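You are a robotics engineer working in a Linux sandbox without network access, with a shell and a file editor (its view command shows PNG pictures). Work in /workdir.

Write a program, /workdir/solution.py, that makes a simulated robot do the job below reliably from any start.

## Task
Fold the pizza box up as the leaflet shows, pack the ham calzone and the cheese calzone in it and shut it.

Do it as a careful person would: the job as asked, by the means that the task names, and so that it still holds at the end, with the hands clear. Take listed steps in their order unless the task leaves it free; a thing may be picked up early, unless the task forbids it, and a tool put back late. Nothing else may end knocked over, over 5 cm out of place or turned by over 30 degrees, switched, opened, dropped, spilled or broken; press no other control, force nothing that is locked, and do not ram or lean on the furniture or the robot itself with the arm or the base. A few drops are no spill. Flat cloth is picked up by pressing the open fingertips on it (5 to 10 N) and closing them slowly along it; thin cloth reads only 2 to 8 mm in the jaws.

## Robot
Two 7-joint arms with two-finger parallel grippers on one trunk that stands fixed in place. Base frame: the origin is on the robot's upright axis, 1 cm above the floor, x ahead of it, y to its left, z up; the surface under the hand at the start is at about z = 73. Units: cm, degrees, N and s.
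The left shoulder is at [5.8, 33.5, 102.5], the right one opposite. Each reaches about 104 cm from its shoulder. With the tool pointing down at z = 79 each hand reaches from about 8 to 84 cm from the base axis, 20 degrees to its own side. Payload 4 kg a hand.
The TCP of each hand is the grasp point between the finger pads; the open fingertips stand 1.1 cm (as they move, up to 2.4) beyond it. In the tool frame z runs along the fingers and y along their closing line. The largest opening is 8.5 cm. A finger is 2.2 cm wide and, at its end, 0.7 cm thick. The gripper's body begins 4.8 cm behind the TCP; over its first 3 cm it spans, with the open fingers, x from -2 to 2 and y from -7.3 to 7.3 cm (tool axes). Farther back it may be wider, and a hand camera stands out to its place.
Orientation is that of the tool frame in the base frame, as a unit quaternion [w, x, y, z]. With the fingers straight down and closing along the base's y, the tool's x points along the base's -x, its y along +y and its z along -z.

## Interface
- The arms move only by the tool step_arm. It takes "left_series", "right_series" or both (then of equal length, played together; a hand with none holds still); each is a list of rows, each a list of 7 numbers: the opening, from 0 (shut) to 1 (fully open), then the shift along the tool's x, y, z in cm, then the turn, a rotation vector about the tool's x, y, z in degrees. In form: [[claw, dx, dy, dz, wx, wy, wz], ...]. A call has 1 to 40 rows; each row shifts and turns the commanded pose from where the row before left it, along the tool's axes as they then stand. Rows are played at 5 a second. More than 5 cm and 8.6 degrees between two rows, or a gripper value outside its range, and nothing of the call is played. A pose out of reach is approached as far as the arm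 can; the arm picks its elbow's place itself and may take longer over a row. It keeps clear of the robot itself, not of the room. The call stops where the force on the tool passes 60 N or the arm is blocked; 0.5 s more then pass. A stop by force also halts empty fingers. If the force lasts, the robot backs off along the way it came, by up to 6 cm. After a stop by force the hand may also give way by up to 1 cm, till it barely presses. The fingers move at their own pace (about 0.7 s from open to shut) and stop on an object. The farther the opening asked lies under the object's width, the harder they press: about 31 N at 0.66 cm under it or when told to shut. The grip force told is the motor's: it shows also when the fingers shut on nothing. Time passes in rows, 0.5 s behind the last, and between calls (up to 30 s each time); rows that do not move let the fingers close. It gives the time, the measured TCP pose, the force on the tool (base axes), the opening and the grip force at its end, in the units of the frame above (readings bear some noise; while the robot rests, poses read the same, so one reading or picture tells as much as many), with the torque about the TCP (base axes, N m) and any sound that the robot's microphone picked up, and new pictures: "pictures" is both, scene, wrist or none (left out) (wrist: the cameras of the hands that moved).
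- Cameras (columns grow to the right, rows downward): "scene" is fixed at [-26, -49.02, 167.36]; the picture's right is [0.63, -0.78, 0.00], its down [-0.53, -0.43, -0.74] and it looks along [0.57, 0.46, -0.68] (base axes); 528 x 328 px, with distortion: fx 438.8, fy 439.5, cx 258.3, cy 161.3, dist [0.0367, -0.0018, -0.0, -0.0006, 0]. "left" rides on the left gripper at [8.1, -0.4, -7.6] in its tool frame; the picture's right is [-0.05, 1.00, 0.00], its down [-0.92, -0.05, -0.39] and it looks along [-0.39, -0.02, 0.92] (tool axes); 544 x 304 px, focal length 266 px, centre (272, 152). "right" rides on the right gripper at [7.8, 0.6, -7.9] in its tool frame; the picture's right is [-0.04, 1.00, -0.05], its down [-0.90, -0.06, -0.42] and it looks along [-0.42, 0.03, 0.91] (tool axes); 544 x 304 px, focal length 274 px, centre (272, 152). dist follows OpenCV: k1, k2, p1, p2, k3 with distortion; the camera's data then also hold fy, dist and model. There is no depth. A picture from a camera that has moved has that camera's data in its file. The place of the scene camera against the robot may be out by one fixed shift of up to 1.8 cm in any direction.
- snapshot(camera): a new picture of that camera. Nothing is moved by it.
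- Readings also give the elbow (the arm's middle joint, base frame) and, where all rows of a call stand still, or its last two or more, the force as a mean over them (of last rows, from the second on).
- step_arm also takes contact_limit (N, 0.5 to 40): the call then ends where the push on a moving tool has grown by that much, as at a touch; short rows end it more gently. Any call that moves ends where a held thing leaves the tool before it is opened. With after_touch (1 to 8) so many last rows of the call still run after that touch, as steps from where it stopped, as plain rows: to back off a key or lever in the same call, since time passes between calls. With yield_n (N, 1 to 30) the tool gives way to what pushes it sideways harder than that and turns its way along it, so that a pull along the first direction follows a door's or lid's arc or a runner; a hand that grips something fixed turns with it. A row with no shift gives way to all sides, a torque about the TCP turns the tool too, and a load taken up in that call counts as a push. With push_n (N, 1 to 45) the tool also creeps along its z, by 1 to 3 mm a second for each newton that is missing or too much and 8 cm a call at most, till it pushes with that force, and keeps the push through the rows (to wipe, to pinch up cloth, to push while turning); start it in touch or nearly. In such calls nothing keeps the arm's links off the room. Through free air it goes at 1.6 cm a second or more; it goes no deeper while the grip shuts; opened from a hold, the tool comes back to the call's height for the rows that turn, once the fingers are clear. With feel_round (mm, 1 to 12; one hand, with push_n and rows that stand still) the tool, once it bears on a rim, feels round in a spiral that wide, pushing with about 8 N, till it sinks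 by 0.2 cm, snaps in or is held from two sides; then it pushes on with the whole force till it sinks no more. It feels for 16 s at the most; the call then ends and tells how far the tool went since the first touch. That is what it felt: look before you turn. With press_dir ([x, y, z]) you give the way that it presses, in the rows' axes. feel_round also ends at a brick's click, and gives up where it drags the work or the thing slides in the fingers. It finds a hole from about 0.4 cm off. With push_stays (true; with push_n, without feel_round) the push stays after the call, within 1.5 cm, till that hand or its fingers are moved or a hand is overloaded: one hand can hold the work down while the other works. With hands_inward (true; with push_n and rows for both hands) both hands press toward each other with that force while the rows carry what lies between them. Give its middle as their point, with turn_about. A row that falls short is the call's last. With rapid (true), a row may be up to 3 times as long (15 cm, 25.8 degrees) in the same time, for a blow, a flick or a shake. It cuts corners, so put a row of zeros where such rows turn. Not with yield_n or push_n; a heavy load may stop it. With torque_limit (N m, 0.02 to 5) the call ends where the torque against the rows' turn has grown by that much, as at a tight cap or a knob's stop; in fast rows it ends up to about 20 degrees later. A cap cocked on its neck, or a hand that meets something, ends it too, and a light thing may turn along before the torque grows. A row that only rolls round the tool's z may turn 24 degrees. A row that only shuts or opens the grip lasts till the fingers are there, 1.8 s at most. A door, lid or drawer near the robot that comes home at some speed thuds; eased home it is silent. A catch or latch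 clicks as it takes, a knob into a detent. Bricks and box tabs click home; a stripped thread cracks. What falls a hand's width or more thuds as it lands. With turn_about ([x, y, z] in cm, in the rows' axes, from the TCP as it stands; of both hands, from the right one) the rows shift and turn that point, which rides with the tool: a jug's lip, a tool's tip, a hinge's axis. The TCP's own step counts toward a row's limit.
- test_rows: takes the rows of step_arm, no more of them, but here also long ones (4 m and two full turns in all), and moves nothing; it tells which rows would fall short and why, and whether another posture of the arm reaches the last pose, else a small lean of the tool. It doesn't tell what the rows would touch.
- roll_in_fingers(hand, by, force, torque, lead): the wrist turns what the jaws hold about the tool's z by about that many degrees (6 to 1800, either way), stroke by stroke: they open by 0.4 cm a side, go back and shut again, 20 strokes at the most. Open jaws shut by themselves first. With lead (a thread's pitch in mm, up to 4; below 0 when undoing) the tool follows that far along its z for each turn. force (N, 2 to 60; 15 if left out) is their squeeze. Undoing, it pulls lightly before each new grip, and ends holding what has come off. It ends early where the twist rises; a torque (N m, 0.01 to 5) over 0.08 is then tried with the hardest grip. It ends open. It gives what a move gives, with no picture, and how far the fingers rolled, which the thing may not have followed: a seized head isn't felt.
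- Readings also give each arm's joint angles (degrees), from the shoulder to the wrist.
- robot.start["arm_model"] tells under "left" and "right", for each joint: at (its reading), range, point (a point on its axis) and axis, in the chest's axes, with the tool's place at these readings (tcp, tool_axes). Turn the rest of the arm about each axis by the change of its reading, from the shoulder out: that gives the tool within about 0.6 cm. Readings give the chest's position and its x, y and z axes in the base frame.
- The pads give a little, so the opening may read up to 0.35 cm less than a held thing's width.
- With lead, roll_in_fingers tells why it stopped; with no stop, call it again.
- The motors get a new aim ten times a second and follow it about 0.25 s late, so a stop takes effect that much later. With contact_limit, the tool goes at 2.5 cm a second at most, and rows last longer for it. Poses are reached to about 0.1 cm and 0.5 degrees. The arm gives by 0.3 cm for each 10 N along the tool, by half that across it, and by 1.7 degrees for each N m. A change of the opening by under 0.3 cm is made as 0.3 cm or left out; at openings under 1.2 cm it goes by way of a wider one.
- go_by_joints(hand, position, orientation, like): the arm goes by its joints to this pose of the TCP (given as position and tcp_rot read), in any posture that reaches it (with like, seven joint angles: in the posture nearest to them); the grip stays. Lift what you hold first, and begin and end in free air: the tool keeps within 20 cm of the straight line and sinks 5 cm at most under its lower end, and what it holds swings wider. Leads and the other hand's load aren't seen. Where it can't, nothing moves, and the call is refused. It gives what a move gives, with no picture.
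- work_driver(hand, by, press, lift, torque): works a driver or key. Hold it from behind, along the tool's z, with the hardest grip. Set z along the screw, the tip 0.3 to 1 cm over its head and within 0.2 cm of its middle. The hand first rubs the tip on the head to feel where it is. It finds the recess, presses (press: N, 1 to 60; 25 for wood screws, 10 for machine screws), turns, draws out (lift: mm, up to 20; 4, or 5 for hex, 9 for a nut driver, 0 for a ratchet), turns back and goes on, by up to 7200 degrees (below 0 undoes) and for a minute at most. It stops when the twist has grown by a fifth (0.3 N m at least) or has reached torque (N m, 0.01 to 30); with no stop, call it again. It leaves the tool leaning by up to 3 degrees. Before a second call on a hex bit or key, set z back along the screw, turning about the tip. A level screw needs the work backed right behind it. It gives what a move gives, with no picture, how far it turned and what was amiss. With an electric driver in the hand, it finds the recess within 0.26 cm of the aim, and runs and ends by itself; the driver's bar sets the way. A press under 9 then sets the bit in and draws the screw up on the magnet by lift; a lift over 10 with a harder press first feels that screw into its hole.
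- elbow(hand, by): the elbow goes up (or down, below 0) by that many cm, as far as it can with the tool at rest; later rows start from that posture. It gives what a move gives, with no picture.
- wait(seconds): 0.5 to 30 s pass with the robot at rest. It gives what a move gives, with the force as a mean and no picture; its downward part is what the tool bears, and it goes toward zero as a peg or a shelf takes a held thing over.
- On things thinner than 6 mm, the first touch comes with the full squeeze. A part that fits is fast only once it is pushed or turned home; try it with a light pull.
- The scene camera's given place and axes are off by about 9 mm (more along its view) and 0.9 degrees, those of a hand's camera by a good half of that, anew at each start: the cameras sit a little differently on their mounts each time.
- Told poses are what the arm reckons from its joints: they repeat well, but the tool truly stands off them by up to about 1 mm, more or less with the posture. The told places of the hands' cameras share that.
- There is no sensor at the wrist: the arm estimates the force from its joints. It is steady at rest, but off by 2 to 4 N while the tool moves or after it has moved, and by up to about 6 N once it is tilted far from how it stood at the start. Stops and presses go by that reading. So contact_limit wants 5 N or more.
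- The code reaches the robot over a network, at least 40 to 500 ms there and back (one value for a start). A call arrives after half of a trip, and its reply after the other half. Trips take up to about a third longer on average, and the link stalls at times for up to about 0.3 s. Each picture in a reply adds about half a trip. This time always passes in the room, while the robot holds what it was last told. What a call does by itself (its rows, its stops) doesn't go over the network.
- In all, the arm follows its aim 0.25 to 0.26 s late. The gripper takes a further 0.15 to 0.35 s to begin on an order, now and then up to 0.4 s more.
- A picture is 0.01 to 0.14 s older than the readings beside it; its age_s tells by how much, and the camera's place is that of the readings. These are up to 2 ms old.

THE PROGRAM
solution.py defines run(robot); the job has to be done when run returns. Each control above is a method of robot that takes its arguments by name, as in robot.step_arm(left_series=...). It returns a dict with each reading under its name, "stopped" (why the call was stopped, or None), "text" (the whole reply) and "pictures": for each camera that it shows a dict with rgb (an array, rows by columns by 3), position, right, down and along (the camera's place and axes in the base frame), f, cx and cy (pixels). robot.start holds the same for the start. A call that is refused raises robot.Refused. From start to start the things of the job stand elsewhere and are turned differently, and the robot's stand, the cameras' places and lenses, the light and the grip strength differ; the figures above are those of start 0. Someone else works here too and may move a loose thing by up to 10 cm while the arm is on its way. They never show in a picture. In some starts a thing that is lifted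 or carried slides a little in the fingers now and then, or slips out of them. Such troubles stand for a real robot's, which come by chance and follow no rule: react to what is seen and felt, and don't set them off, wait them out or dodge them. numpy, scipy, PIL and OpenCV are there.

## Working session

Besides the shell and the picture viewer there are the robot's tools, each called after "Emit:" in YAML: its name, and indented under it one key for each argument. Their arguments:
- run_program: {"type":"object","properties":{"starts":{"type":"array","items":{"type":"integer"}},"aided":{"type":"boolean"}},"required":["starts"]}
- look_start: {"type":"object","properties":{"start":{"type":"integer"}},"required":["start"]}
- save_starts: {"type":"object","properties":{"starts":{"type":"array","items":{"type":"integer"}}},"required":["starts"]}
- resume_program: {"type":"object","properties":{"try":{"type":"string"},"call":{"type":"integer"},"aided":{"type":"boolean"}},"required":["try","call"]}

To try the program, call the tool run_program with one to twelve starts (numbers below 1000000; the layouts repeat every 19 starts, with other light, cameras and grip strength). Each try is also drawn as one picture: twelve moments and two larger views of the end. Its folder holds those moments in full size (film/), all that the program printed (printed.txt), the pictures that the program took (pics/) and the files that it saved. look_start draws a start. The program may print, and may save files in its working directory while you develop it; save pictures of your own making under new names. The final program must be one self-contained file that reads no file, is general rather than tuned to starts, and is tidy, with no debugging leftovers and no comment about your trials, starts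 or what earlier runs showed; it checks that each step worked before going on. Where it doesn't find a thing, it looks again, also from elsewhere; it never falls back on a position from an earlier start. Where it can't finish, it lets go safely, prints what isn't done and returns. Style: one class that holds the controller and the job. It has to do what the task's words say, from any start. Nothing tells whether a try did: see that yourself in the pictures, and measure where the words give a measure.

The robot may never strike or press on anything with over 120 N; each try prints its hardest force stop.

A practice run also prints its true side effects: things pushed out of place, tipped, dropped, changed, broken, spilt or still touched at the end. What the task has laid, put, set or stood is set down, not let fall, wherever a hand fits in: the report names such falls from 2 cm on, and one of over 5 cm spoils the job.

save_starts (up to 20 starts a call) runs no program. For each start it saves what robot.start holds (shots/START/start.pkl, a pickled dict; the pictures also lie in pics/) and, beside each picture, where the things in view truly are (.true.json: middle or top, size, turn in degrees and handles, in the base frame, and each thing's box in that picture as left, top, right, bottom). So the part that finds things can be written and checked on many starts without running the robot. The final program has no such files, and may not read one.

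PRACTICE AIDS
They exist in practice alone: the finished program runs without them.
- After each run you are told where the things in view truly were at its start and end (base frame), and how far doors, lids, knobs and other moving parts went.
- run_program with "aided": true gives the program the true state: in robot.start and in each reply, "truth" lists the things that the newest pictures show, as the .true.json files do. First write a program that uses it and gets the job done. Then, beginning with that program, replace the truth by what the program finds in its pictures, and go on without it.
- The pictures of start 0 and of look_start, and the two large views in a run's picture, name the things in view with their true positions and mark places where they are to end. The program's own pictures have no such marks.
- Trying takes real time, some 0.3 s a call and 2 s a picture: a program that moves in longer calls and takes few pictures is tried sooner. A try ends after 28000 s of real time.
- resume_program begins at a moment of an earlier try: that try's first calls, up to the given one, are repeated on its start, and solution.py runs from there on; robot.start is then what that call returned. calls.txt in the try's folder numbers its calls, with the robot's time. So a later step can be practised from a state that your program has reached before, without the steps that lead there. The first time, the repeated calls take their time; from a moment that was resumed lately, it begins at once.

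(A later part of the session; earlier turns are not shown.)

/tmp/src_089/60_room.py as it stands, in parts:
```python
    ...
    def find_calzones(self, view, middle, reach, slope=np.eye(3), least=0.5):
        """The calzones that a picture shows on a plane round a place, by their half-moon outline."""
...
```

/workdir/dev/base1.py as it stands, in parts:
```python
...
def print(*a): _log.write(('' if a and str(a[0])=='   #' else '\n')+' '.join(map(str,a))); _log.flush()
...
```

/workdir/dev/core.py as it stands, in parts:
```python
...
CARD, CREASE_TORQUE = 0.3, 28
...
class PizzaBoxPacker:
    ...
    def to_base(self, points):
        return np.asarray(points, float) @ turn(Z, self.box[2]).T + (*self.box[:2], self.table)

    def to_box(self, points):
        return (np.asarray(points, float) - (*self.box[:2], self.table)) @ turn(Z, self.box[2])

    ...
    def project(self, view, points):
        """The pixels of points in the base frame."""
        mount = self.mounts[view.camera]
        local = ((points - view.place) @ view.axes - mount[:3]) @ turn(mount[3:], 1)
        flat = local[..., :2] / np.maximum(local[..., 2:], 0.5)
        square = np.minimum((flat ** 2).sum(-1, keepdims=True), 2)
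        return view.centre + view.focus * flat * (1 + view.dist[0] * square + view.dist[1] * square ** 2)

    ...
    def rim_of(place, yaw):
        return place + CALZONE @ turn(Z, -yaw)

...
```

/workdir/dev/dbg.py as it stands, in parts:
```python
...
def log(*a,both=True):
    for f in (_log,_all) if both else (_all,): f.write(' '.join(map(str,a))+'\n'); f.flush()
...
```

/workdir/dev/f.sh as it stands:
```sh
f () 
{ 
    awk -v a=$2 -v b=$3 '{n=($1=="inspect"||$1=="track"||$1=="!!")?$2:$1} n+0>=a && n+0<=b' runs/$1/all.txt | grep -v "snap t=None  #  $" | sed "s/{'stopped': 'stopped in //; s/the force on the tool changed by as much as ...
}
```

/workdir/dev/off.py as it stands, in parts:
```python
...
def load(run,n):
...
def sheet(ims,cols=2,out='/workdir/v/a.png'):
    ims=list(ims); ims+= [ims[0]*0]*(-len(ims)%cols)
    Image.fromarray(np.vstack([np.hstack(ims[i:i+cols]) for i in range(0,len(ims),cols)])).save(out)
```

View /workdir/runs/089_start160/film.png

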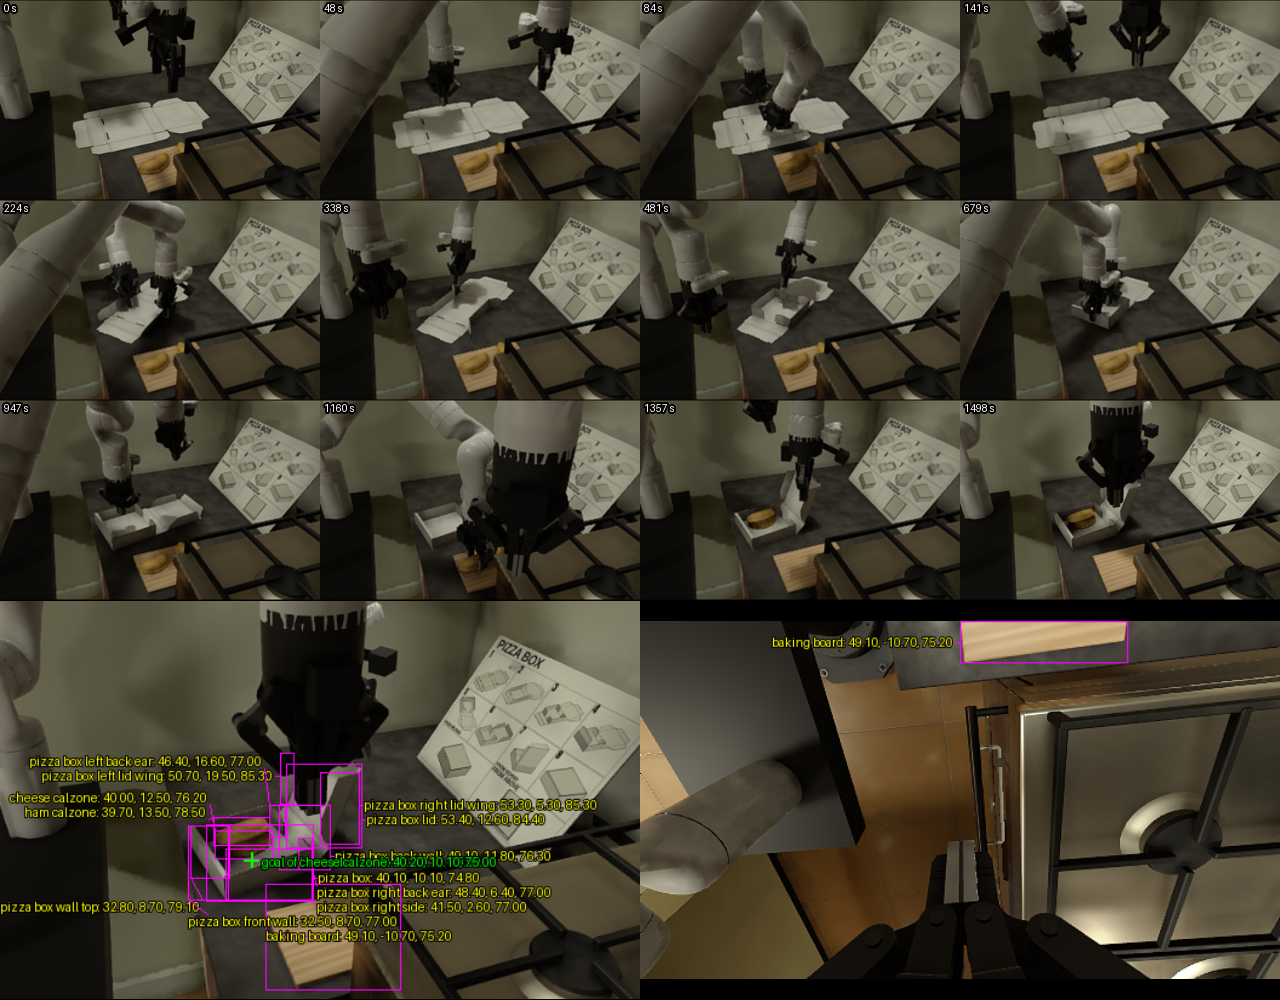

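```bash
cd /workdir; cat src/50_see.py; cat dev/off.py; . dev/f.sh; f 089_start160 360 376 200; ls runs/089_start160 | tr '\n' ' '
```

```text
    # ---- Pictures ----

    def view(self, camera, picture=None):
        """A picture with its camera's data and a mask of where the arms are in the way."""
        picture = picture or self.robot.snapshot(camera=camera)["pictures"][camera]
        rgb = np.asarray(picture["rgb"], np.float32)
        colour = np.log(cv2.GaussianBlur(rgb, (0, 0), 0.8) + 8)
        view = SimpleNamespace(
            camera=camera, colour=colour, light=colour @ np.float32(BRIGHTER),
            place=np.array(picture["position"], float), axes=np.c_[picture["right"], picture["down"], picture["along"]],
            focus=np.array([picture["f"], picture.get("fy", picture["f"])]), dist=picture.get("dist", (0, 0)),
            centre=np.array([picture["cx"], picture["cy"]]) - 0.5, clear=np.ones(rgb.shape[:2], np.float32))
        for hand in HANDS:
            place, axes = self.pose(hand)
            jaw = self.reading[hand + "_width"] / 2
            fingers = np.array([(0, side * (jaw + y), z - jaw ** 2 / 14, r) for side in (-1, 1)
                                for y, z, r in ((0.3, 1.6, 1.4), (0.5, 0, 1.6), (1, -2, 2), (1.5, -4, 2.4))])
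            balls = np.c_[place + fingers[:, :3] @ axes.T, fingers[:, 3]]
            if hand != camera:
                balls = np.vstack([balls, np.c_[self.balls_now(hand), RADII + 0.3]])
            for *centre, radius in balls:
                ray = centre - view.place
                if ray @ view.axes[:, 2] > radius:
                    ring = turn(unit(ray), np.arange(0, 360, 30)) @ unit(np.cross(ray, view.axes[:, 0]))
                    cv2.fillPoly(view.clear, [np.int32(self.project(view, centre + radius * ring))], 0)
        return view

    def project(self, view, points):
        """The pixels of points in the base frame."""
        mount = self.mounts[view.camera]
        local = ((points - view.place) @ view.axes - mount[:3]) @ turn(mount[3:], 1)
        flat = local[..., :2] / np.maximum(local[..., 2:], 0.5)
        square = np.minimum((flat ** 2).sum(-1, keepdims=True), 2)
        return view.centre + view.focus * flat * (1 + view.dist[0] * square + view.dist[1] * square ** 2)

    @staticmethod
    def sample(view, image, pixels):
        """The image's values at a grid of pixels; NaN outside the picture and behind the arms."""
        pixels = np.float32(pixels)
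        values = cv2.remap(image, pixels, None, cv2.INTER_LINEAR)
        values[cv2.remap(view.clear, pixels, None, cv2.INTER_LINEAR) < 0.99] = np.nan
        return values

    def look(self, hands, target, distance, headings=range(0, 360, 30), retries=2):
        """Takes a picture of a point from above, with the hand and from the heading that suit best."""
        self.free_hands()
        leans, plans = [(0, 0), *product((12, 24, 36), range(0, 360, 45))], []
        turns = [attitude(heading, *lean) for heading, lean in product(headings, leans)]
        for hand in hands:
            eye, gaze = self.cameras[hand]
            poses = [(target - axes @ (eye + gaze * distance), axes) for axes in turns]
            plans.append(self.plan_solo([([pose], 20 * (1 + pose[1][2] @ gaze), None) for pose in poses], [hand]))
        plan = min(plans, key=lambda each: each.cost)
        try:
            if plan.cost < np.inf:
                self.make_way(OTHER[plan.hand], np.vstack([plan.balls, plan.balls + target - plan.poses[0][0]]), 9)
            self.take_places(plan)
        except RuntimeError as error:
            if not retries:
                raise
            self.note(error)
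            return self.look(hands, target, distance - 3, headings, retries - 1)
        return self.view(plan.hand)

    # ---- Seeing the box ----

    @staticmethod
    def first_hit(outlines, eye, targets):
        """How far toward each target, as a share of the way, a ray from the eye first meets a panel."""
        hits = np.full(len(targets), np.inf)
        for outline in outlines:
            normal = face_normal(outline)
            shares = (outline[0] - eye) @ normal / ((targets - eye) @ normal + 1e-9)
            spokes = outline - (eye + shares[:, None] * (targets - eye))[:, None]
            following = np.roll(spokes, -1, 1)
            winding = np.arctan2(np.cross(spokes, following) @ normal, (spokes * following).sum(-1)).sum(1)
            hits = np.where((abs(winding) > 3) & (shares > 0), np.minimum(hits, shares), hits)
        return hits

    def rims(self, folds):
        """Points on the panels' rims, with the way along the rim, the way out of the panel and its normal."""
        parts = []
        for outline in self.panels(folds).values():
            edges, normal = np.roll(outline, -1, 0) - outline, face_normal(outline)
            counts = np.int32(norm(edges) / 0.61)
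            edge = np.repeat(np.arange(len(outline)), counts)
            shares = np.concatenate([(np.arange(count) + 0.5) / count for count in counts])
            points, along = outline[edge] + edges[edge] * shares[:, None], unit(edges[edge])
            parts.append([points, along, np.cross(along, normal), along * 0 + normal])
        return np.concatenate(parts, 1)

    def seen_rims(self, eye, folds):
        """The rim points at which, for an eye in the box frame, white card borders on something darker.

        That is the table, a cut edge or, in some light, the foot of a wall. Returns which points they are, their
        offsets to the visible face, the way across the border from light to dark and which of them are feet.
        """
        points, along, out, normal = self.rims(folds)
        outlines, to_eye = self.panels(folds).values(), unit(eye - points)
        facing = (normal * to_eye).sum(1, keepdims=True)
        normal, across = normal * np.sign(facing), unit(np.cross(along, to_eye)) * np.sign(facing)
        lift = np.where(self.cut[:, None], normal, across) * CARD / 2
        backed = np.isfinite(self.first_hit(outlines, eye, points + lift + 0.45 * across))
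        visible = self.first_hit(outlines, eye, points + lift + 0.05 * across) > 0.98
        visible &= self.first_hit(outlines, eye, points - 0.1 * out) > 0.999
        dark_cut = self.cut & ((out * to_eye).sum(1) > 0.7) & (points[:, 2] > 1)
        steep = backed & (normal[:, 2] < 0.45)
        feet = steep & (points[:, 2] < 2 * CARD) & (folds["inner"] > 70)
        lift[steep & ~feet] *= -1
        across[steep] *= -1
        keep = visible & (abs(facing[:, 0]) > 0.08) & (dark_cut | feet | ~backed)
        return keep, lift[keep], across[keep], feet[keep]

    def contrast(self, view, folds, boxes, reach, eye):
        """For each pose of the box, by how much the picture is brighter inside its rims than outside."""
        keep, lift, across, _ = self.seen_rims(eye, folds)
        points = self.rims(folds)[0][keep] + lift
        inside, outside = (self.sample(view, view.light, self.project(
            view, self.spread(boxes, (points + side * across)[::int(reach * 2) + 1]))) for side in (-reach, reach))
        return np.nansum(np.clip(inside - outside, -0.5, 0.5) - 0.1, 1)

    def likely_poses(self, views):
        """Yields the few poses of the box, from all over the table, that suit the pictures best."""
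        boxes = np.array(list(product(range(24, 86, 2), range(-16, 56, 2), range(-180, 180, 6))), float)
        boxes = boxes[self.on_table(boxes * (1, 1, 0), 2)]
        scores = np.concatenate([sum(self.contrast(view, self.folds, part, 1.6, Z * 60) for view in views)
                                 for part in np.array_split(boxes, 10)])
        for _ in range(6):
            box = boxes[scores.argmax()]
            scores[(abs((boxes - box + 180) % 360 - 180) < (3, 3, 20)).all(1)] = -np.inf
            yield box

    def find_borders(self, view, reach):
        """Looks across each seen rim, as far as `reach`, for the fall from white card to dark."""
        eye = self.to_box(view.place)
        keep, lift, across, feet = self.seen_rims(eye, self.folds)
        points, along = self.rims(self.folds)[:2, keep]
        pixels, beside, ahead = (self.project(view, self.to_base(points + lift + step * 0.1))
                                 for step in (0, across, along))
        normals = unit(ahead - pixels) @ [[0, 1], [-1, 0]]
        scales = ((beside - pixels) * normals).sum(1) * 10
        normals, scales = normals * np.sign(scales)[:, None], np.clip(abs(scales), 1, 40)
        steps = np.arange(-40, 40.1, 0.5)
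        lines = pixels[:, None] + normals[:, None] * steps[:, None]
        light = np.mean([self.sample(view, view.light, lines + (ahead - pixels)[:, None] * k) for k in (-2, 0, 2)], 0)
        falls, drops, steps = light[:, :-6] - light[:, 6:], np.exp(light[:, 1:-5]) - np.exp(light[:, 5:-1]), steps[3:-3]
        nearness = np.exp(-(steps / (reach * scales[:, None] + 1)) ** 2)
        peaks = (drops >= np.roll(drops, 1, 1)) & (drops >= np.roll(drops, -1, 1))
        best = np.where(peaks, np.tanh(np.nan_to_num(falls) * 2) * nearness, 0).argmax(1)
        ground = self.to_base(eye + (points - eye) * eye[2] / np.maximum(eye[2] - points[:, 2:], 1))
        seen = np.isfinite(falls[:, abs(steps) < 3]).all(1)
        weights = np.clip(np.nan_to_num(falls[np.arange(len(best)), best]) * 4 - 0.3, 0, 1)
        seen &= self.on_table(ground) & ~feet | (weights > 0.5)
        pixels = pixels + normals * steps[best, None]
        return SimpleNamespace(view=view, index=np.flatnonzero(keep)[seen], lift=lift[seen], normals=normals[seen],
                               scales=scales[seen], weights=weights[seen], pixels=pixels[seen])

    def match_box(self, views, calibrate=False, table_doubt=0.0):
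        """Fits the box's pose and its folded creases to the pictures; to calibrate, also the cameras' mounts.

        Returns for each rim point that should be seen whether it was found.
        """
        creases = [name for name, angle in self.folds.items() if angle]
        locked = FOLLOWERS["inner"] if self.folds["inner"] > 70 else ()
        cameras = sorted({view.camera for view in views}) if calibrate else []
        start = np.concatenate([self.box, [self.table], [self.folds[name] for name in creases],
                                *(self.mounts[camera] for camera in cameras)])
        doubts = np.r_[2, 2, 5, table_doubt, [1 if name in locked else 4 for name in creases], [0.5] * 6 * len(cameras)]

        def misses(change):
            values = start + change * doubts
            self.box, self.table = values[:3], values[3]
            self.folds.update(zip(creases, values[4:]))
            self.mounts.update(zip(cameras, values[4 + len(creases):].reshape(-1, 6)))
            points = self.rims(self.folds)[0]
            return np.concatenate([((self.project(b.view, self.to_base(points[b.index] + b.lift)) - b.pixels)
                                    * b.normals).sum(1) / b.scales for b in borders])

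        change = np.zeros(len(start))
        for reach in (1.5, 1.0, 0.6, 0.3, 0.2):
            borders = [self.find_borders(view, reach) for view in views]
            trust = np.concatenate([b.weights for b in borders])
            nudged = np.array([misses(change + nudge) for nudge in np.eye(len(start)) / 100])
            errors = misses(change)
            slopes, step = (nudged - errors) * 100, change * 0
            slopes[[4 + i for i, name in enumerate(creases) if "ear" in name]] *= reach < 0.5
            for _ in range(8):
                weighted = slopes * trust / (1 + ((errors + step @ slopes) * 3 / reach) ** 2) / 0.15 ** 2
                spread = np.linalg.inv(weighted @ slopes.T + np.eye(len(start)))
                step = -spread @ (weighted @ errors + change)
            change = change + step
            errors = misses(change)
        return (abs(errors) < 0.2) & (trust > 0.2)

    def fit_box(self, views, credit=0, **options):
        """Fits the box and returns the share of its rim points that were found, with `credit` more counted."""
        found = self.match_box(views, **options)
        return (found.sum() + credit) / (len(found) + 5)

    def track_box(self, hands):
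        """Corrects the box's pose from the cameras of hands that hover over it."""
        box, folds = self.box, dict(self.folds)
        share = self.fit_box([self.view(hand) for hand in hands], credit=8)
        self.folds = folds
        if share < 0.45 or (abs(self.box - box) > (1.3, 1.3, 5)).any():
            self.box = box
            raise RuntimeError("the box is not where it was")

    def judge(self, view, step):
        """Keeps the believed fold angles unless the picture agrees clearly better with another outcome of a step."""
        box, spans, fits = self.box, OUTCOMES.get(step, {step: range(-45 * ("ear" in step), 96, 3)}), []
        rival = max((self.folds | dict(zip(spans, angles)) for angles in product(*spans.values())),
                    key=lambda folds: self.contrast(view, folds, box[None], 0.2, self.to_box(view.place)))
        for folds, bonus in ((self.folds, 2), (self.after(step), 1), (rival, 0)):
            self.folds = dict(folds)
            score = (self.match_box([view]) - 1 / 3).sum() + bonus
            fits.append((score, folds | {name: self.folds[name] for name in spans}))
            self.box = box
        self.folds = max(fits, key=lambda fit: fit[0])[1]

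    def find_box(self, views, guesses, steps=(), **options):
        """Keeps the best fit from some guessed poses, each with the steps judged. Returns its share of rims found."""
        table, folds, mounts, fits = self.table, self.folds, self.mounts, []
        for guess in guesses:
            self.box, self.folds, self.mounts = guess, dict(folds), dict(mounts)
            self.match_box(views, **options)
            self.folds = dict(folds)
            for step in steps:
                self.judge(views[0], step)
            judged, found = dict(self.folds), self.match_box(views, **options)
            share = found.sum() / (len(found) + 5)
            fits.append(((found - 1 / 3).sum(), share, self.box, self.table, judged, self.mounts))
            self.table, self.folds, self.mounts = table, folds, mounts
            if share > 0.8 and found.sum() > 80:
                break
        _, share, self.box, self.table, self.folds, self.mounts = max(fits, key=lambda fit: fit[0])
        return share

    def inspect(self, steps=()):
        """Looks at the box from above, finds it wherever it has gone and judges what these steps have done."""
        box, folds, lid_end = self.box, self.folds, self.panels(self.folds)["lid"][1] * (0, 1, 1)
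        locked = folds["inner"] > 70
        steps = [step for step in steps if not (locked and step in TRAY_STEPS)]
        target = self.to_base(lid_end * (0.8 if "flap" in steps else 0.5 * locked))
        nearby = box + 2.4 * np.array([0 * Y, -Y, Y, -X, X]) @ turn(Z, -box[2])
        for distance, headings, enough in ((35, range(0, 360, 30), 0.62), (50, (0, 180), 0.56), (50, (90, 270), 0.5)):
            view = self.look(HANDS, target, distance, headings)
            if self.find_box([view], chain(nearby, self.likely_poses([view])), steps) > enough:
                return view
            self.box, self.folds = box, folds
        raise RuntimeError("the box cannot be found")
"""Offline access to the views saved by Shadow."""
import sys,glob,pickle,json,time
from core import *
from PIL import Image
np.set_printoptions(precision=1,suppress=True,linewidth=200)
def load(run,n):
    d=f'/workdir/runs/{run}'; reading,T,B,D=pickle.load(open(f'{d}/view{n}.pkl','rb'))
    s=PizzaBoxPacker.__new__(PizzaBoxPacker); s.sought=dict.fromkeys(HANDS,np.inf); s.shunned=[]; s.__dict__.update(D); s.reading=reading; s.T=T; s.B=B
    eyes={h:s.pose(h)[0]+s.pose(h)[1]@s.cameras[h][0] for h in HANDS}
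    F=[f for f in sorted(glob.glob(d+'/pics/*t.png'),key=lambda p:int(p.split('/')[-1].split('_')[0])) if norm(json.load(open(f[:-4]+'.json'))['position']-eyes[f.split('_')[-1][:-4]])<.15]
    ns=sorted(int(f.split('view')[-1][:-4]) for f in glob.glob(d+'/view*.pkl')); A=sorted(glob.glob(d+'/pics/*t.png'),key=lambda p:int(p.split('/')[-1].split('_')[0]))
    f=min(F,key=lambda f:abs(A.index(f)-len(A)-ns.index(n)+len(ns)))
    pic=json.load(open(f[:-4]+'.json')); pic['rgb']=np.array(Image.open(f).convert('RGB')); s.file=f
    s.v=s.view(f.split('_')[-1][:-4],pic); s.v.rgb=pic['rgb']
    return s
def overlay(s,v=None,k=2):
    v=v or s.v; im=cv2.resize(v.rgb,None,fx=k,fy=k,interpolation=cv2.INTER_CUBIC)
    keep,lift,*_=s.seen_rims(s.to_box(v.place),s.folds)
    for p in s.project(v,s.to_base(s.rims(s.folds)[0][keep]+lift)): cv2.circle(im,tuple(np.int32((p+.5)*k)),2,(255,0,0),-1)
    return im
def sheet(ims,cols=2,out='/workdir/v/a.png'):
    ims=list(ims); ims+= [ims[0]*0]*(-len(ims)%cols)
    Image.fromarray(np.vstack([np.hstack(ims[i:i+cols]) for i in range(0,len(ims),cols)])).save(out)
360 step l[-2.9 0.4 4.6] F[3 0 1] w4.56 g1 # che[39.9 13.2 80.5 -172. 0.] 
361 step l[-2.9 0.4 0.5] F[2 -1 2] w4.56 g1 # che[39.8 13.2 76.4 -172. 0.] 
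362 step l[-2.9 0.4 0.7] F[2 -1 2] w5.44 g0 # che[39.8 13.2 76.2 -172. 0.] 
363 step l[-2.9 0.5 4.7] F[2 0 1] w5.44 g0 # 
364 step l[-2.9 0.5 12.4] F[1 -1 1] w5.44 g0 # 
365 step l[-2.9 0.5 12.] F[1 -2 1] # 
366 go_b l[-2.4 3.6 31.] F[1 1 1] # 
 inspect 367 0.73 err[-0.1 0.1 0.1] 
368 go_b l[19.4 0.8 22.7] F[2 0 3] # 
370 go_b l[-5.4 10.3 40.2] F[1 0 2] # 
372 go_b l[17.7 3.2 22.8] F[1 1 2] # 
373 pack [53.7 -9.3 75.7] 111 -2.9 r c3.6 l0 spin80 h5.6
374 go_b l[-10.4 24.3 21.7] F[2 1 1] # 
375 go_b r[26. -5.7 22.] F[1 1 2] # 
376 go_b r[21.7 9.8 9.9] F[0 0 1] # 
all.txt calls.txt dump36.pkl dump417.pkl dump433.pkl dump450.pkl dump464.pkl dump478.pkl dump493.pkl film film.png log.txt pics printed.txt solution.py state152.pkl state17.pkl state175.pkl state196.pkl state226.pkl state240.pkl state296.pkl state316.pkl state332.pkl state334.pkl state367.pkl state39.pkl state404.pkl state419.pkl state436.pkl state452.pkl state466.pkl state481.pkl state55.pkl state77.pkl state98.pkl view100.pkl view104.pkl view105.pkl view11.pkl view112.pkl view117.pkl view118.pkl view125.pkl view130.pkl view131.pkl view139.pkl view14.pkl view143.pkl view144.pkl view152.pkl view154.pkl view158.pkl view159.pkl view175.pkl view177.pkl view181.pkl view182.pkl view196.pkl view198.pkl view20.pkl view202.pkl view203.pkl view226.pkl view228.pkl view230.pkl view24.pkl view240.pkl view243.pkl view248.pkl view249.pkl view25.pkl view262.pkl view267.pkl view268.pkl view279.pkl view283.pkl view284.pkl view296.pkl view298.pkl view302.pkl view303.pkl view316.pkl view318.pkl view322.pkl view323.pkl view332.pkl view334.pkl view337.pkl view339.pkl view341.pkl view344.pkl view367.pkl view369.pkl view371.pkl view373.pkl view378.pkl view39.pkl view4.pkl view404.pkl view407.pkl view409.pkl view411.pkl view415.pkl view417.pkl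 view419.pkl view423.pkl view427.pkl view429.pkl view431.pkl view433.pkl view436.pkl view44.pkl view440.pkl view443.pkl view446.pkl view448.pkl view450.pkl view452.pkl view454.pkl view457.pkl view46.pkl view460.pkl view462.pkl view464.pkl view466.pkl view468.pkl view471.pkl view473.pkl view475.pkl view478.pkl view481.pkl view483.pkl view485.pkl view487.pkl view490.pkl view493.pkl view55.pkl view57.pkl view6.pkl view63.pkl view64.pkl view77.pkl view79.pkl view8.pkl view84.pkl view85.pkl view98.pkl 
```

```bash
cd /workdir; sed -n '/def find_food/,$p' src/60_room.py; cat > /tmp/a.py <<'E'
from off import *
ims=[]
for run,n in (('089_start160',367),('089_start160',404),('089_start160',419),('089_start160',436)):
    s=load(run,n); im=cv2.resize(s.v.rgb,None,fx=1.4,fy=1.4)
    C=s.find_calzones(s.v,s.to_base(Z*CARD),6,least=0.1)
    print(n,[(s.to_box(c.place).round(1),round(c.yaw),round(c.score,2)) for c in C])
    for c in C:
        for p in s.project(s.v,s.rim_of(c.place,c.yaw)): cv2.circle(im,tuple(np.int32((p+.5)*1.4)),2,(255,0,0),-1)
    ims.append(im)
sheet(ims)
E
dev/py /tmp/a.py; tail -n 14 runs/089_start162/log.txt
```

```text
    def find_food(self, views):
        """Finds the golden patches on the table, which are the board and the calzones, and makes obstacles of them."""
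        grid = self.grid(self.box, 0, np.arange(-45, 45, 0.4), np.arange(-70, 60, 0.4), BOARD)
        warmth, brightness = np.stack([self.warmth(view, grid, hide_box=True) for view in views], 1)
        warmth *= np.clip(brightness - 0.3, 1, 2)
        golden = ((warmth > 0.3).sum(0) > (warmth < 0.3).sum(0)) & (abs(self.to_box(grid)[..., :2]).max(-1) > HALF)
        golden &= self.on_table(grid, (1.5, 0, 0.5))
        golden = cv2.morphologyEx(np.uint8(golden), cv2.MORPH_OPEN, np.ones((6, 6)))
        self.obstacles = {name: planes for name, planes in self.obstacles.items() if "food" not in name}
        self.patches = []
        for contour in cv2.findContours(golden, cv2.RETR_EXTERNAL, cv2.CHAIN_APPROX_SIMPLE)[0]:
            middle, size, angle = cv2.minAreaRect(np.float32(grid[contour[:, 0, 1], contour[:, 0, 0], :2]))
            normals = turn(Z, angle + np.arange(0, 360, 90)) @ X
            sides = np.c_[normals, normals[:, :2] @ middle + np.tile(size, 2) / 2]
            name = f"food {len(self.patches)}" + (" on the board" if np.prod(size) > 150 else "")
            self.obstacles[name] = np.vstack([sides, (*Z, self.table + BOARD + CALZONE_HEIGHT)])
            self.patches.append(np.array([*middle, self.table + BOARD]))

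    def find_calzones(self, view, middle, reach, slope=np.eye(3), least=0.5):
        """The calzones that a picture shows on a plane round a place, by their half-moon outline."""
        steps = np.arange(-reach - 6, reach + 6, 0.12)
        grid = middle + self.grid((0, 0), 0, steps, steps, 0.6 - self.table) @ slope.T
        ahead, aside = np.gradient(self.colours(view, grid) @ np.c_[BRIGHTER, 2 * WARMER], 0.12, axis=(0, 1))
        *edges, power = (gaussian_filter(part.sum(-1), 1) for part in
                         (ahead ** 2 - aside ** 2, 2 * ahead * aside, ahead ** 2 + aside ** 2))
        edges = turn(Z, np.arange(0, 360, 10))[:, :2, 0] @ np.stack(edges, 1) / (power[:, None] + 0.16)
        edges = np.float32(np.nan_to_num(edges, nan=0.25))
        outline = along_line(CALZONE, 0.6)[:-1]
        tangents = np.roll(outline, -1, 0) - np.roll(outline, 1, 0)
        normals = bearing(tangents) + 90
        size, yaws, scores = len(steps) - 100, np.arange(0, 360, 3), []
        for yaw in yaws:
            cells = np.int32(outline @ turn(Z, -yaw) / 0.12 + 50.5)
            fits = [edges[i:i + size, round(normal / 5) % 36, j:j + size]
                    for (i, j, _), normal in zip(cells, normals + yaw)]
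            arcs = np.array([arc.mean(0) for arc in np.array_split(fits, 7)])
            scores.append((arcs.mean(0) + arcs.min(0)) / 2)
        grid, found = grid[50:-50, 50:-50], []
        scores = np.array(scores) * cv2.erode(np.uint8(~(self.warmth(view, grid)[0] < 0.3)), np.ones((19, 19)))
        while scores.max() > least:
            k, i, j = np.unravel_index(scores.argmax(), scores.shape)
            found.append(SimpleNamespace(place=grid[i, j] - slope[:, 2] * 0.6, yaw=yaws[k], score=scores.max()))
            scores *= norm(grid - grid[i, j]) > 4
        return found

    def find_perched(self, view, spot):
        """The calzones near a spot that lie across the top of a wall rather than flat below it."""
        x, y, _ = self.to_box(spot)
        out = np.sign(x) * X if abs(x) > -y else -Y
        found = self.find_calzones(view, self.to_base((x, y, BOARD / 2)), 10)
        for slope in turn(turn(Z, self.box[2] + 90) @ out, np.arange(-26, 27, 13)):
            found += self.find_calzones(view, self.to_base(np.where(out, out * HALF, (x, y, WALL + CARD))), 5, slope)
        return [each for each in found if each.place[2] > self.table + PERCHED
                and all(other.score <= each.score or norm((other.place - each.place)[:2]) > 4 for other in found)]
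367 [(array([-2.8,  0.5,  0.3]), 192, np.float32(0.42)), (array([-4.2, -4.1,  0.3]), 18, np.float32(0.26)), (array([-0.4, -5.5,  0.3]), 27, np.float32(0.25))]
404 [(array([-2.3,  0.9,  0.3]), 204, np.float32(0.39)), (array([-5. , -3. ,  0.3]), 174, np.float32(0.27)), (array([-0.7, -4.4,  0.3]), 351, np.float32(0.26)), (array([-5. ,  3.9,  0.3]), 222, np.float32(0.19))]
419 [(array([-2.7,  0.8,  0.3]), 198, np.float32(0.41)), (array([-3.3, -3.7,  0.3]), 141, np.float32(0.27)), (array([-0.1, -6.1,  0.3]), 207, np.float32(0.25)), (array([-5.3,  3.8,  0.3]), 63, np.float32(0.13))]
436 [(array([-3. ,  0.3,  0.3]), 192, np.float32(0.67)), (array([-4.6,  4.1,  0.3]), 240, np.float32(0.22)), (array([-4. , -3.6,  0.3]), 174, np.float32(0.2))]
  inspect 302 0.75 err[-0.   0.2 -1. ] 
302 raise_back  r c4.1 lean 0 38
  track 309 0.92 moved[-0.  0.  1.] err[0.4 0.2 0.6]
  inspect 318 0.70 err[-0.1  0.1 -0.5] LID=19/23
  inspect 320 0.68 err[-0.1  0.1 -0.6] 
322 pack [66.3 -8.  74.5] 321 -2.9 r c4.3 l0 spin-73 h5.6
  inspect 347 0.67 err[-0.   0.1 -0.4] 
349 pack [ 74.7 -10.1  74.5] 114 2.9 l c6.6 l27 spin-46 h5.6
  inspect 386 0.81 err[ 0.   0.1 -0.5] 
!! 397 a calzone cannot be found < loose_calzones
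  inspect 402 0.64 err[-0.3  0.2 -0.3] 
402 shut_lid  l c1.4 lean 1 
  inspect 422 0.91 err[ 0.1  0.1 -0.4] 
DONE 422 1292.8 BW=89/87 LID=94/93 FL=90/86
```

View /workdir/v/a.png

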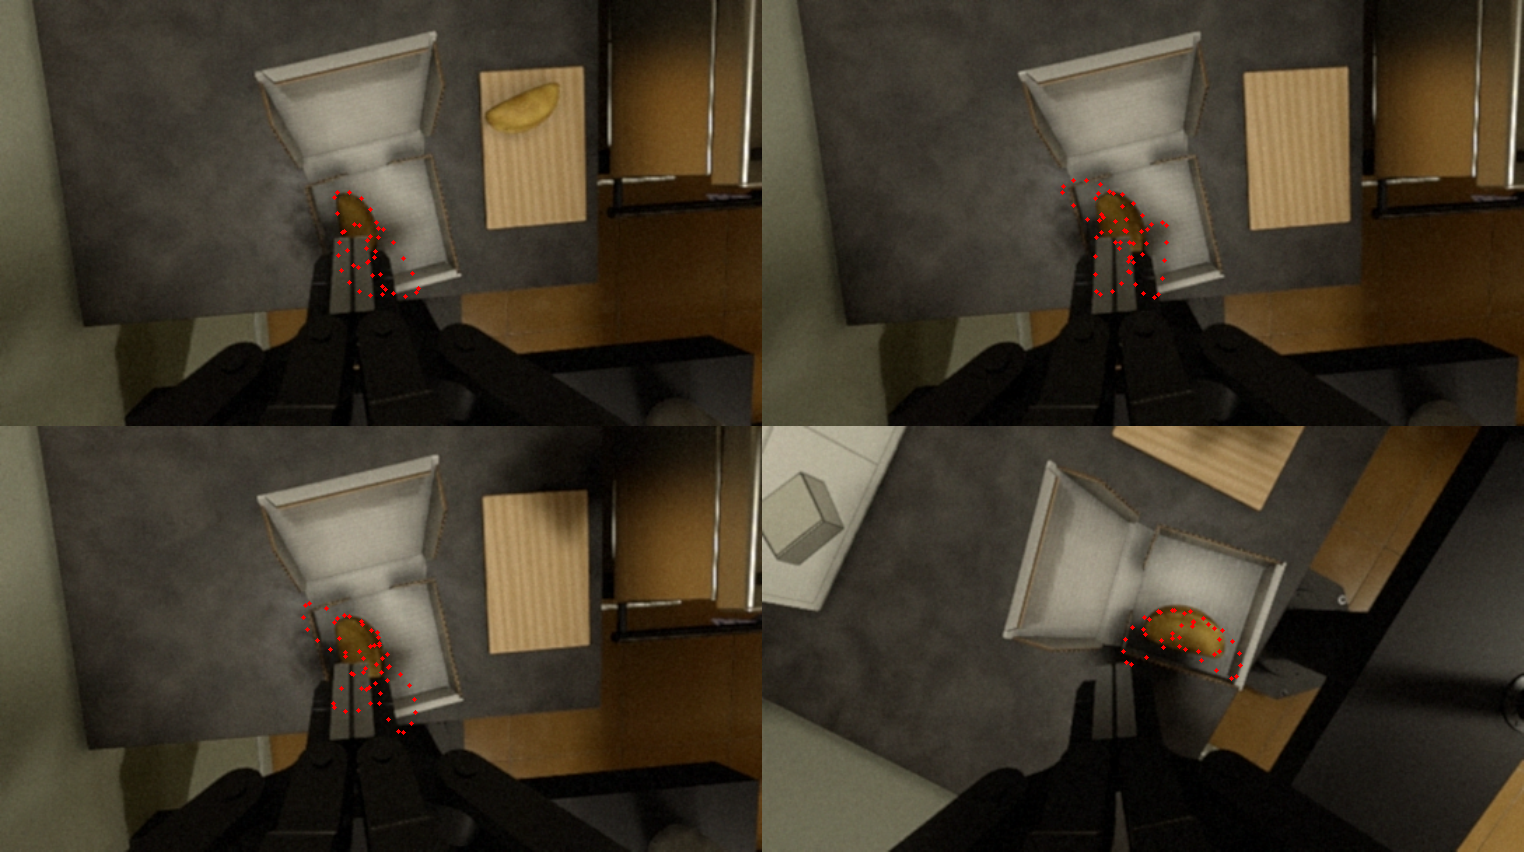

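```bash
cd /workdir; . dev/f.sh; f 089_start160 392 403 200; cat > /tmp/b.py <<'E'
from off import *
import re,os
for d in sorted(glob.glob('/workdir/runs/08[89]_*')):
    run=os.path.basename(d); L=open(d+'/log.txt').read().split('\n'); o=run; k=0; prev=''
    for l in L:
        if ' pack [' in l: k+=1
        m=re.match(r'\s+inspect (\d+)',l)
        if m and (' pack [' in prev):
            s=load(run,int(m[1])); C=s.find_calzones(s.v,s.to_base(Z*CARD),6,least=0.2)
            o+=f' | {k}: '+' '.join(f'{c.score:.2f}' for c in C[:3])
        prev=l
    print(o,flush=True)
E
dev/py /tmp/b.py; sed -n '/def touches/,/^$/p;/def let_go/,/^$/p;/def warmth/,/^$/p' src/*.py
```

```text
392 wait # 
393 step r[-2.8 0.2 4.5] F[0 1 2] w4.4 g2 # ham[39.8 13. 80.4 -170. 0.] 
394 step r[-2.8 0.3 2.6] F[0 0 1] w4.16 g16 # ham[39.8 13. 78.8 -170. 7.] row 9 (right hand): TOUCH
395 step r[-2.8 0.2 2.3] F[0 0 3] w4.52 g1 # ham[39.7 13.6 78.7 -168. 28.] che[40. 12.7 76.2 -170. 0.] row 2 (right hand): the held thing left the tool; the commanded pose is now the'}
396 step r[-2.8 0.4 1.5] F[0 1 2] w4.56 g2 # ham[39.7 13.5 78.5 -168. 29.] che[40. 12.5 76.2 -170. 0.] row 6 (right hand): TOUCH
397 step r[-2.9 0.3 1.5] F[-1 1 2] w4.52 g1 # row 3 (right hand): TOUCH
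398 step r[-2.9 0.3 1.6] F[0 1 1] w5.44 g0 # ham[39.7 13.5 78.5 -168. 20.] 
399 step r[-2.8 0.4 4.8] F[-1 0 1] w5.44 g0 # 
400 step r[-2.8 0.4 12.4] F[0 1 0] w5.44 g0 # 
401 step r[-2.8 0.5 12.] F[0 1 1] # 
402 go_b r[15.5 -21.5 21.6] F[-1 1 1] # 
403 go_b l[-2.5 3.6 31.] F[2 0 2] # 
088_start114 | 1: 0.90 0.25 0.24 | 2: 0.89 0.88
088_start121 | 1: 0.86 0.28 0.26 | 2: 0.56 0.49 0.34
088_start124 | 1: 0.94 | 2: 0.95 0.90
088_start138 | 1: 0.93 | 2: 0.94 0.84
088_start139 | 1: 0.93 | 2: 0.94 0.94
088_start140
088_start143 | 1: 0.95 | 2: 0.95 0.89 0.25
088_start144 | 1: 0.82 0.23 | 2: 0.93 0.21 | 3: 0.92 0.87 0.29
088_start145 | 1: 0.93 | 2: 0.95 0.92
088_start146 | 1: 0.95 | 2: 0.95 | 3: 0.94 0.88 0.28
088_start149 | 1: 0.95 | 2: 0.95 0.94
088_start151 | 1: 0.93 | 2: 0.94 0.93
089_start152 | 1: 0.91 | 2: 0.93 0.92 0.24
089_start153 | 1: 0.94 | 2: 0.94 0.94
089_start156 | 1: 0.95 | 2: 0.96 0.94
089_start158 | 1: 0.87 | 2: 0.87 0.76 0.25
089_start159 | 1: 0.94 0.26 | 2: 0.94 0.93
089_start160 | 1: 0.42 0.26 0.25 | 2: 0.39 0.27 0.26
089_start162 | 1: 0.94 | 2: 0.94 0.49 0.26
089_start166 | 1: 0.94 | 2: 0.95 0.95
    def touches(self, hand, pose, pace):
        """Feels its way toward a pose. Returns whether something stopped it twice at the same place."""
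        short = np.inf
        while not self.glide(hand, [pose], pace, contact_limit=5):
            short, before = norm(pose[0] - self.aim[hand][0]), short
            if short > before - 0.12:
                return True
        return False

    def let_go(self):
        """Opens the jaws a little from what they hold; a calzone is first set down."""
        hand = self.gripping
        if hand:
            place, axes = self.pose(hand)
            drop = (place + TIP * axes[:, 2])[2] - self.table - BOARD
            if self.opening[hand] > 3 and drop > 1.5:
                self.touches(hand, (place - Z * drop, axes), 0.4)
            self.gripping = None
            self.set_jaws(hand, max(self.reading[hand + "_width"] + 0.9, 2.5))

    def warmth(self, view, grid, hide_box=False):
        """By how much each point of a grid is more golden than the table and the card, and how many times brighter."""
        around = self.grid(self.box, 0, np.arange(-70.0, 70), np.arange(-70.0, 70))
        table, colours = self.colours(view, around, hide_box)[self.on_table(around)], self.colours(view, grid, hide_box)
        return (colours @ WARMER - np.nanpercentile(table @ WARMER, 20),
                np.exp(colours @ BRIGHTER - np.nanmedian(table @ BRIGHTER)))
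Traceback (most recent call last):
  File "/tmp/b.py", line 9, in <module>
    s=load(run,int(m[1])); C=s.find_calzones(s.v,s.to_base(Z*CARD),6,least=0.2)
  File "/workdir/dev/off.py", line 12, in load
    f=min(F,key=lambda f:abs(A.index(f)-len(A)-ns.index(n)+len(ns)))
ValueError: min() iterable argument is empty
```

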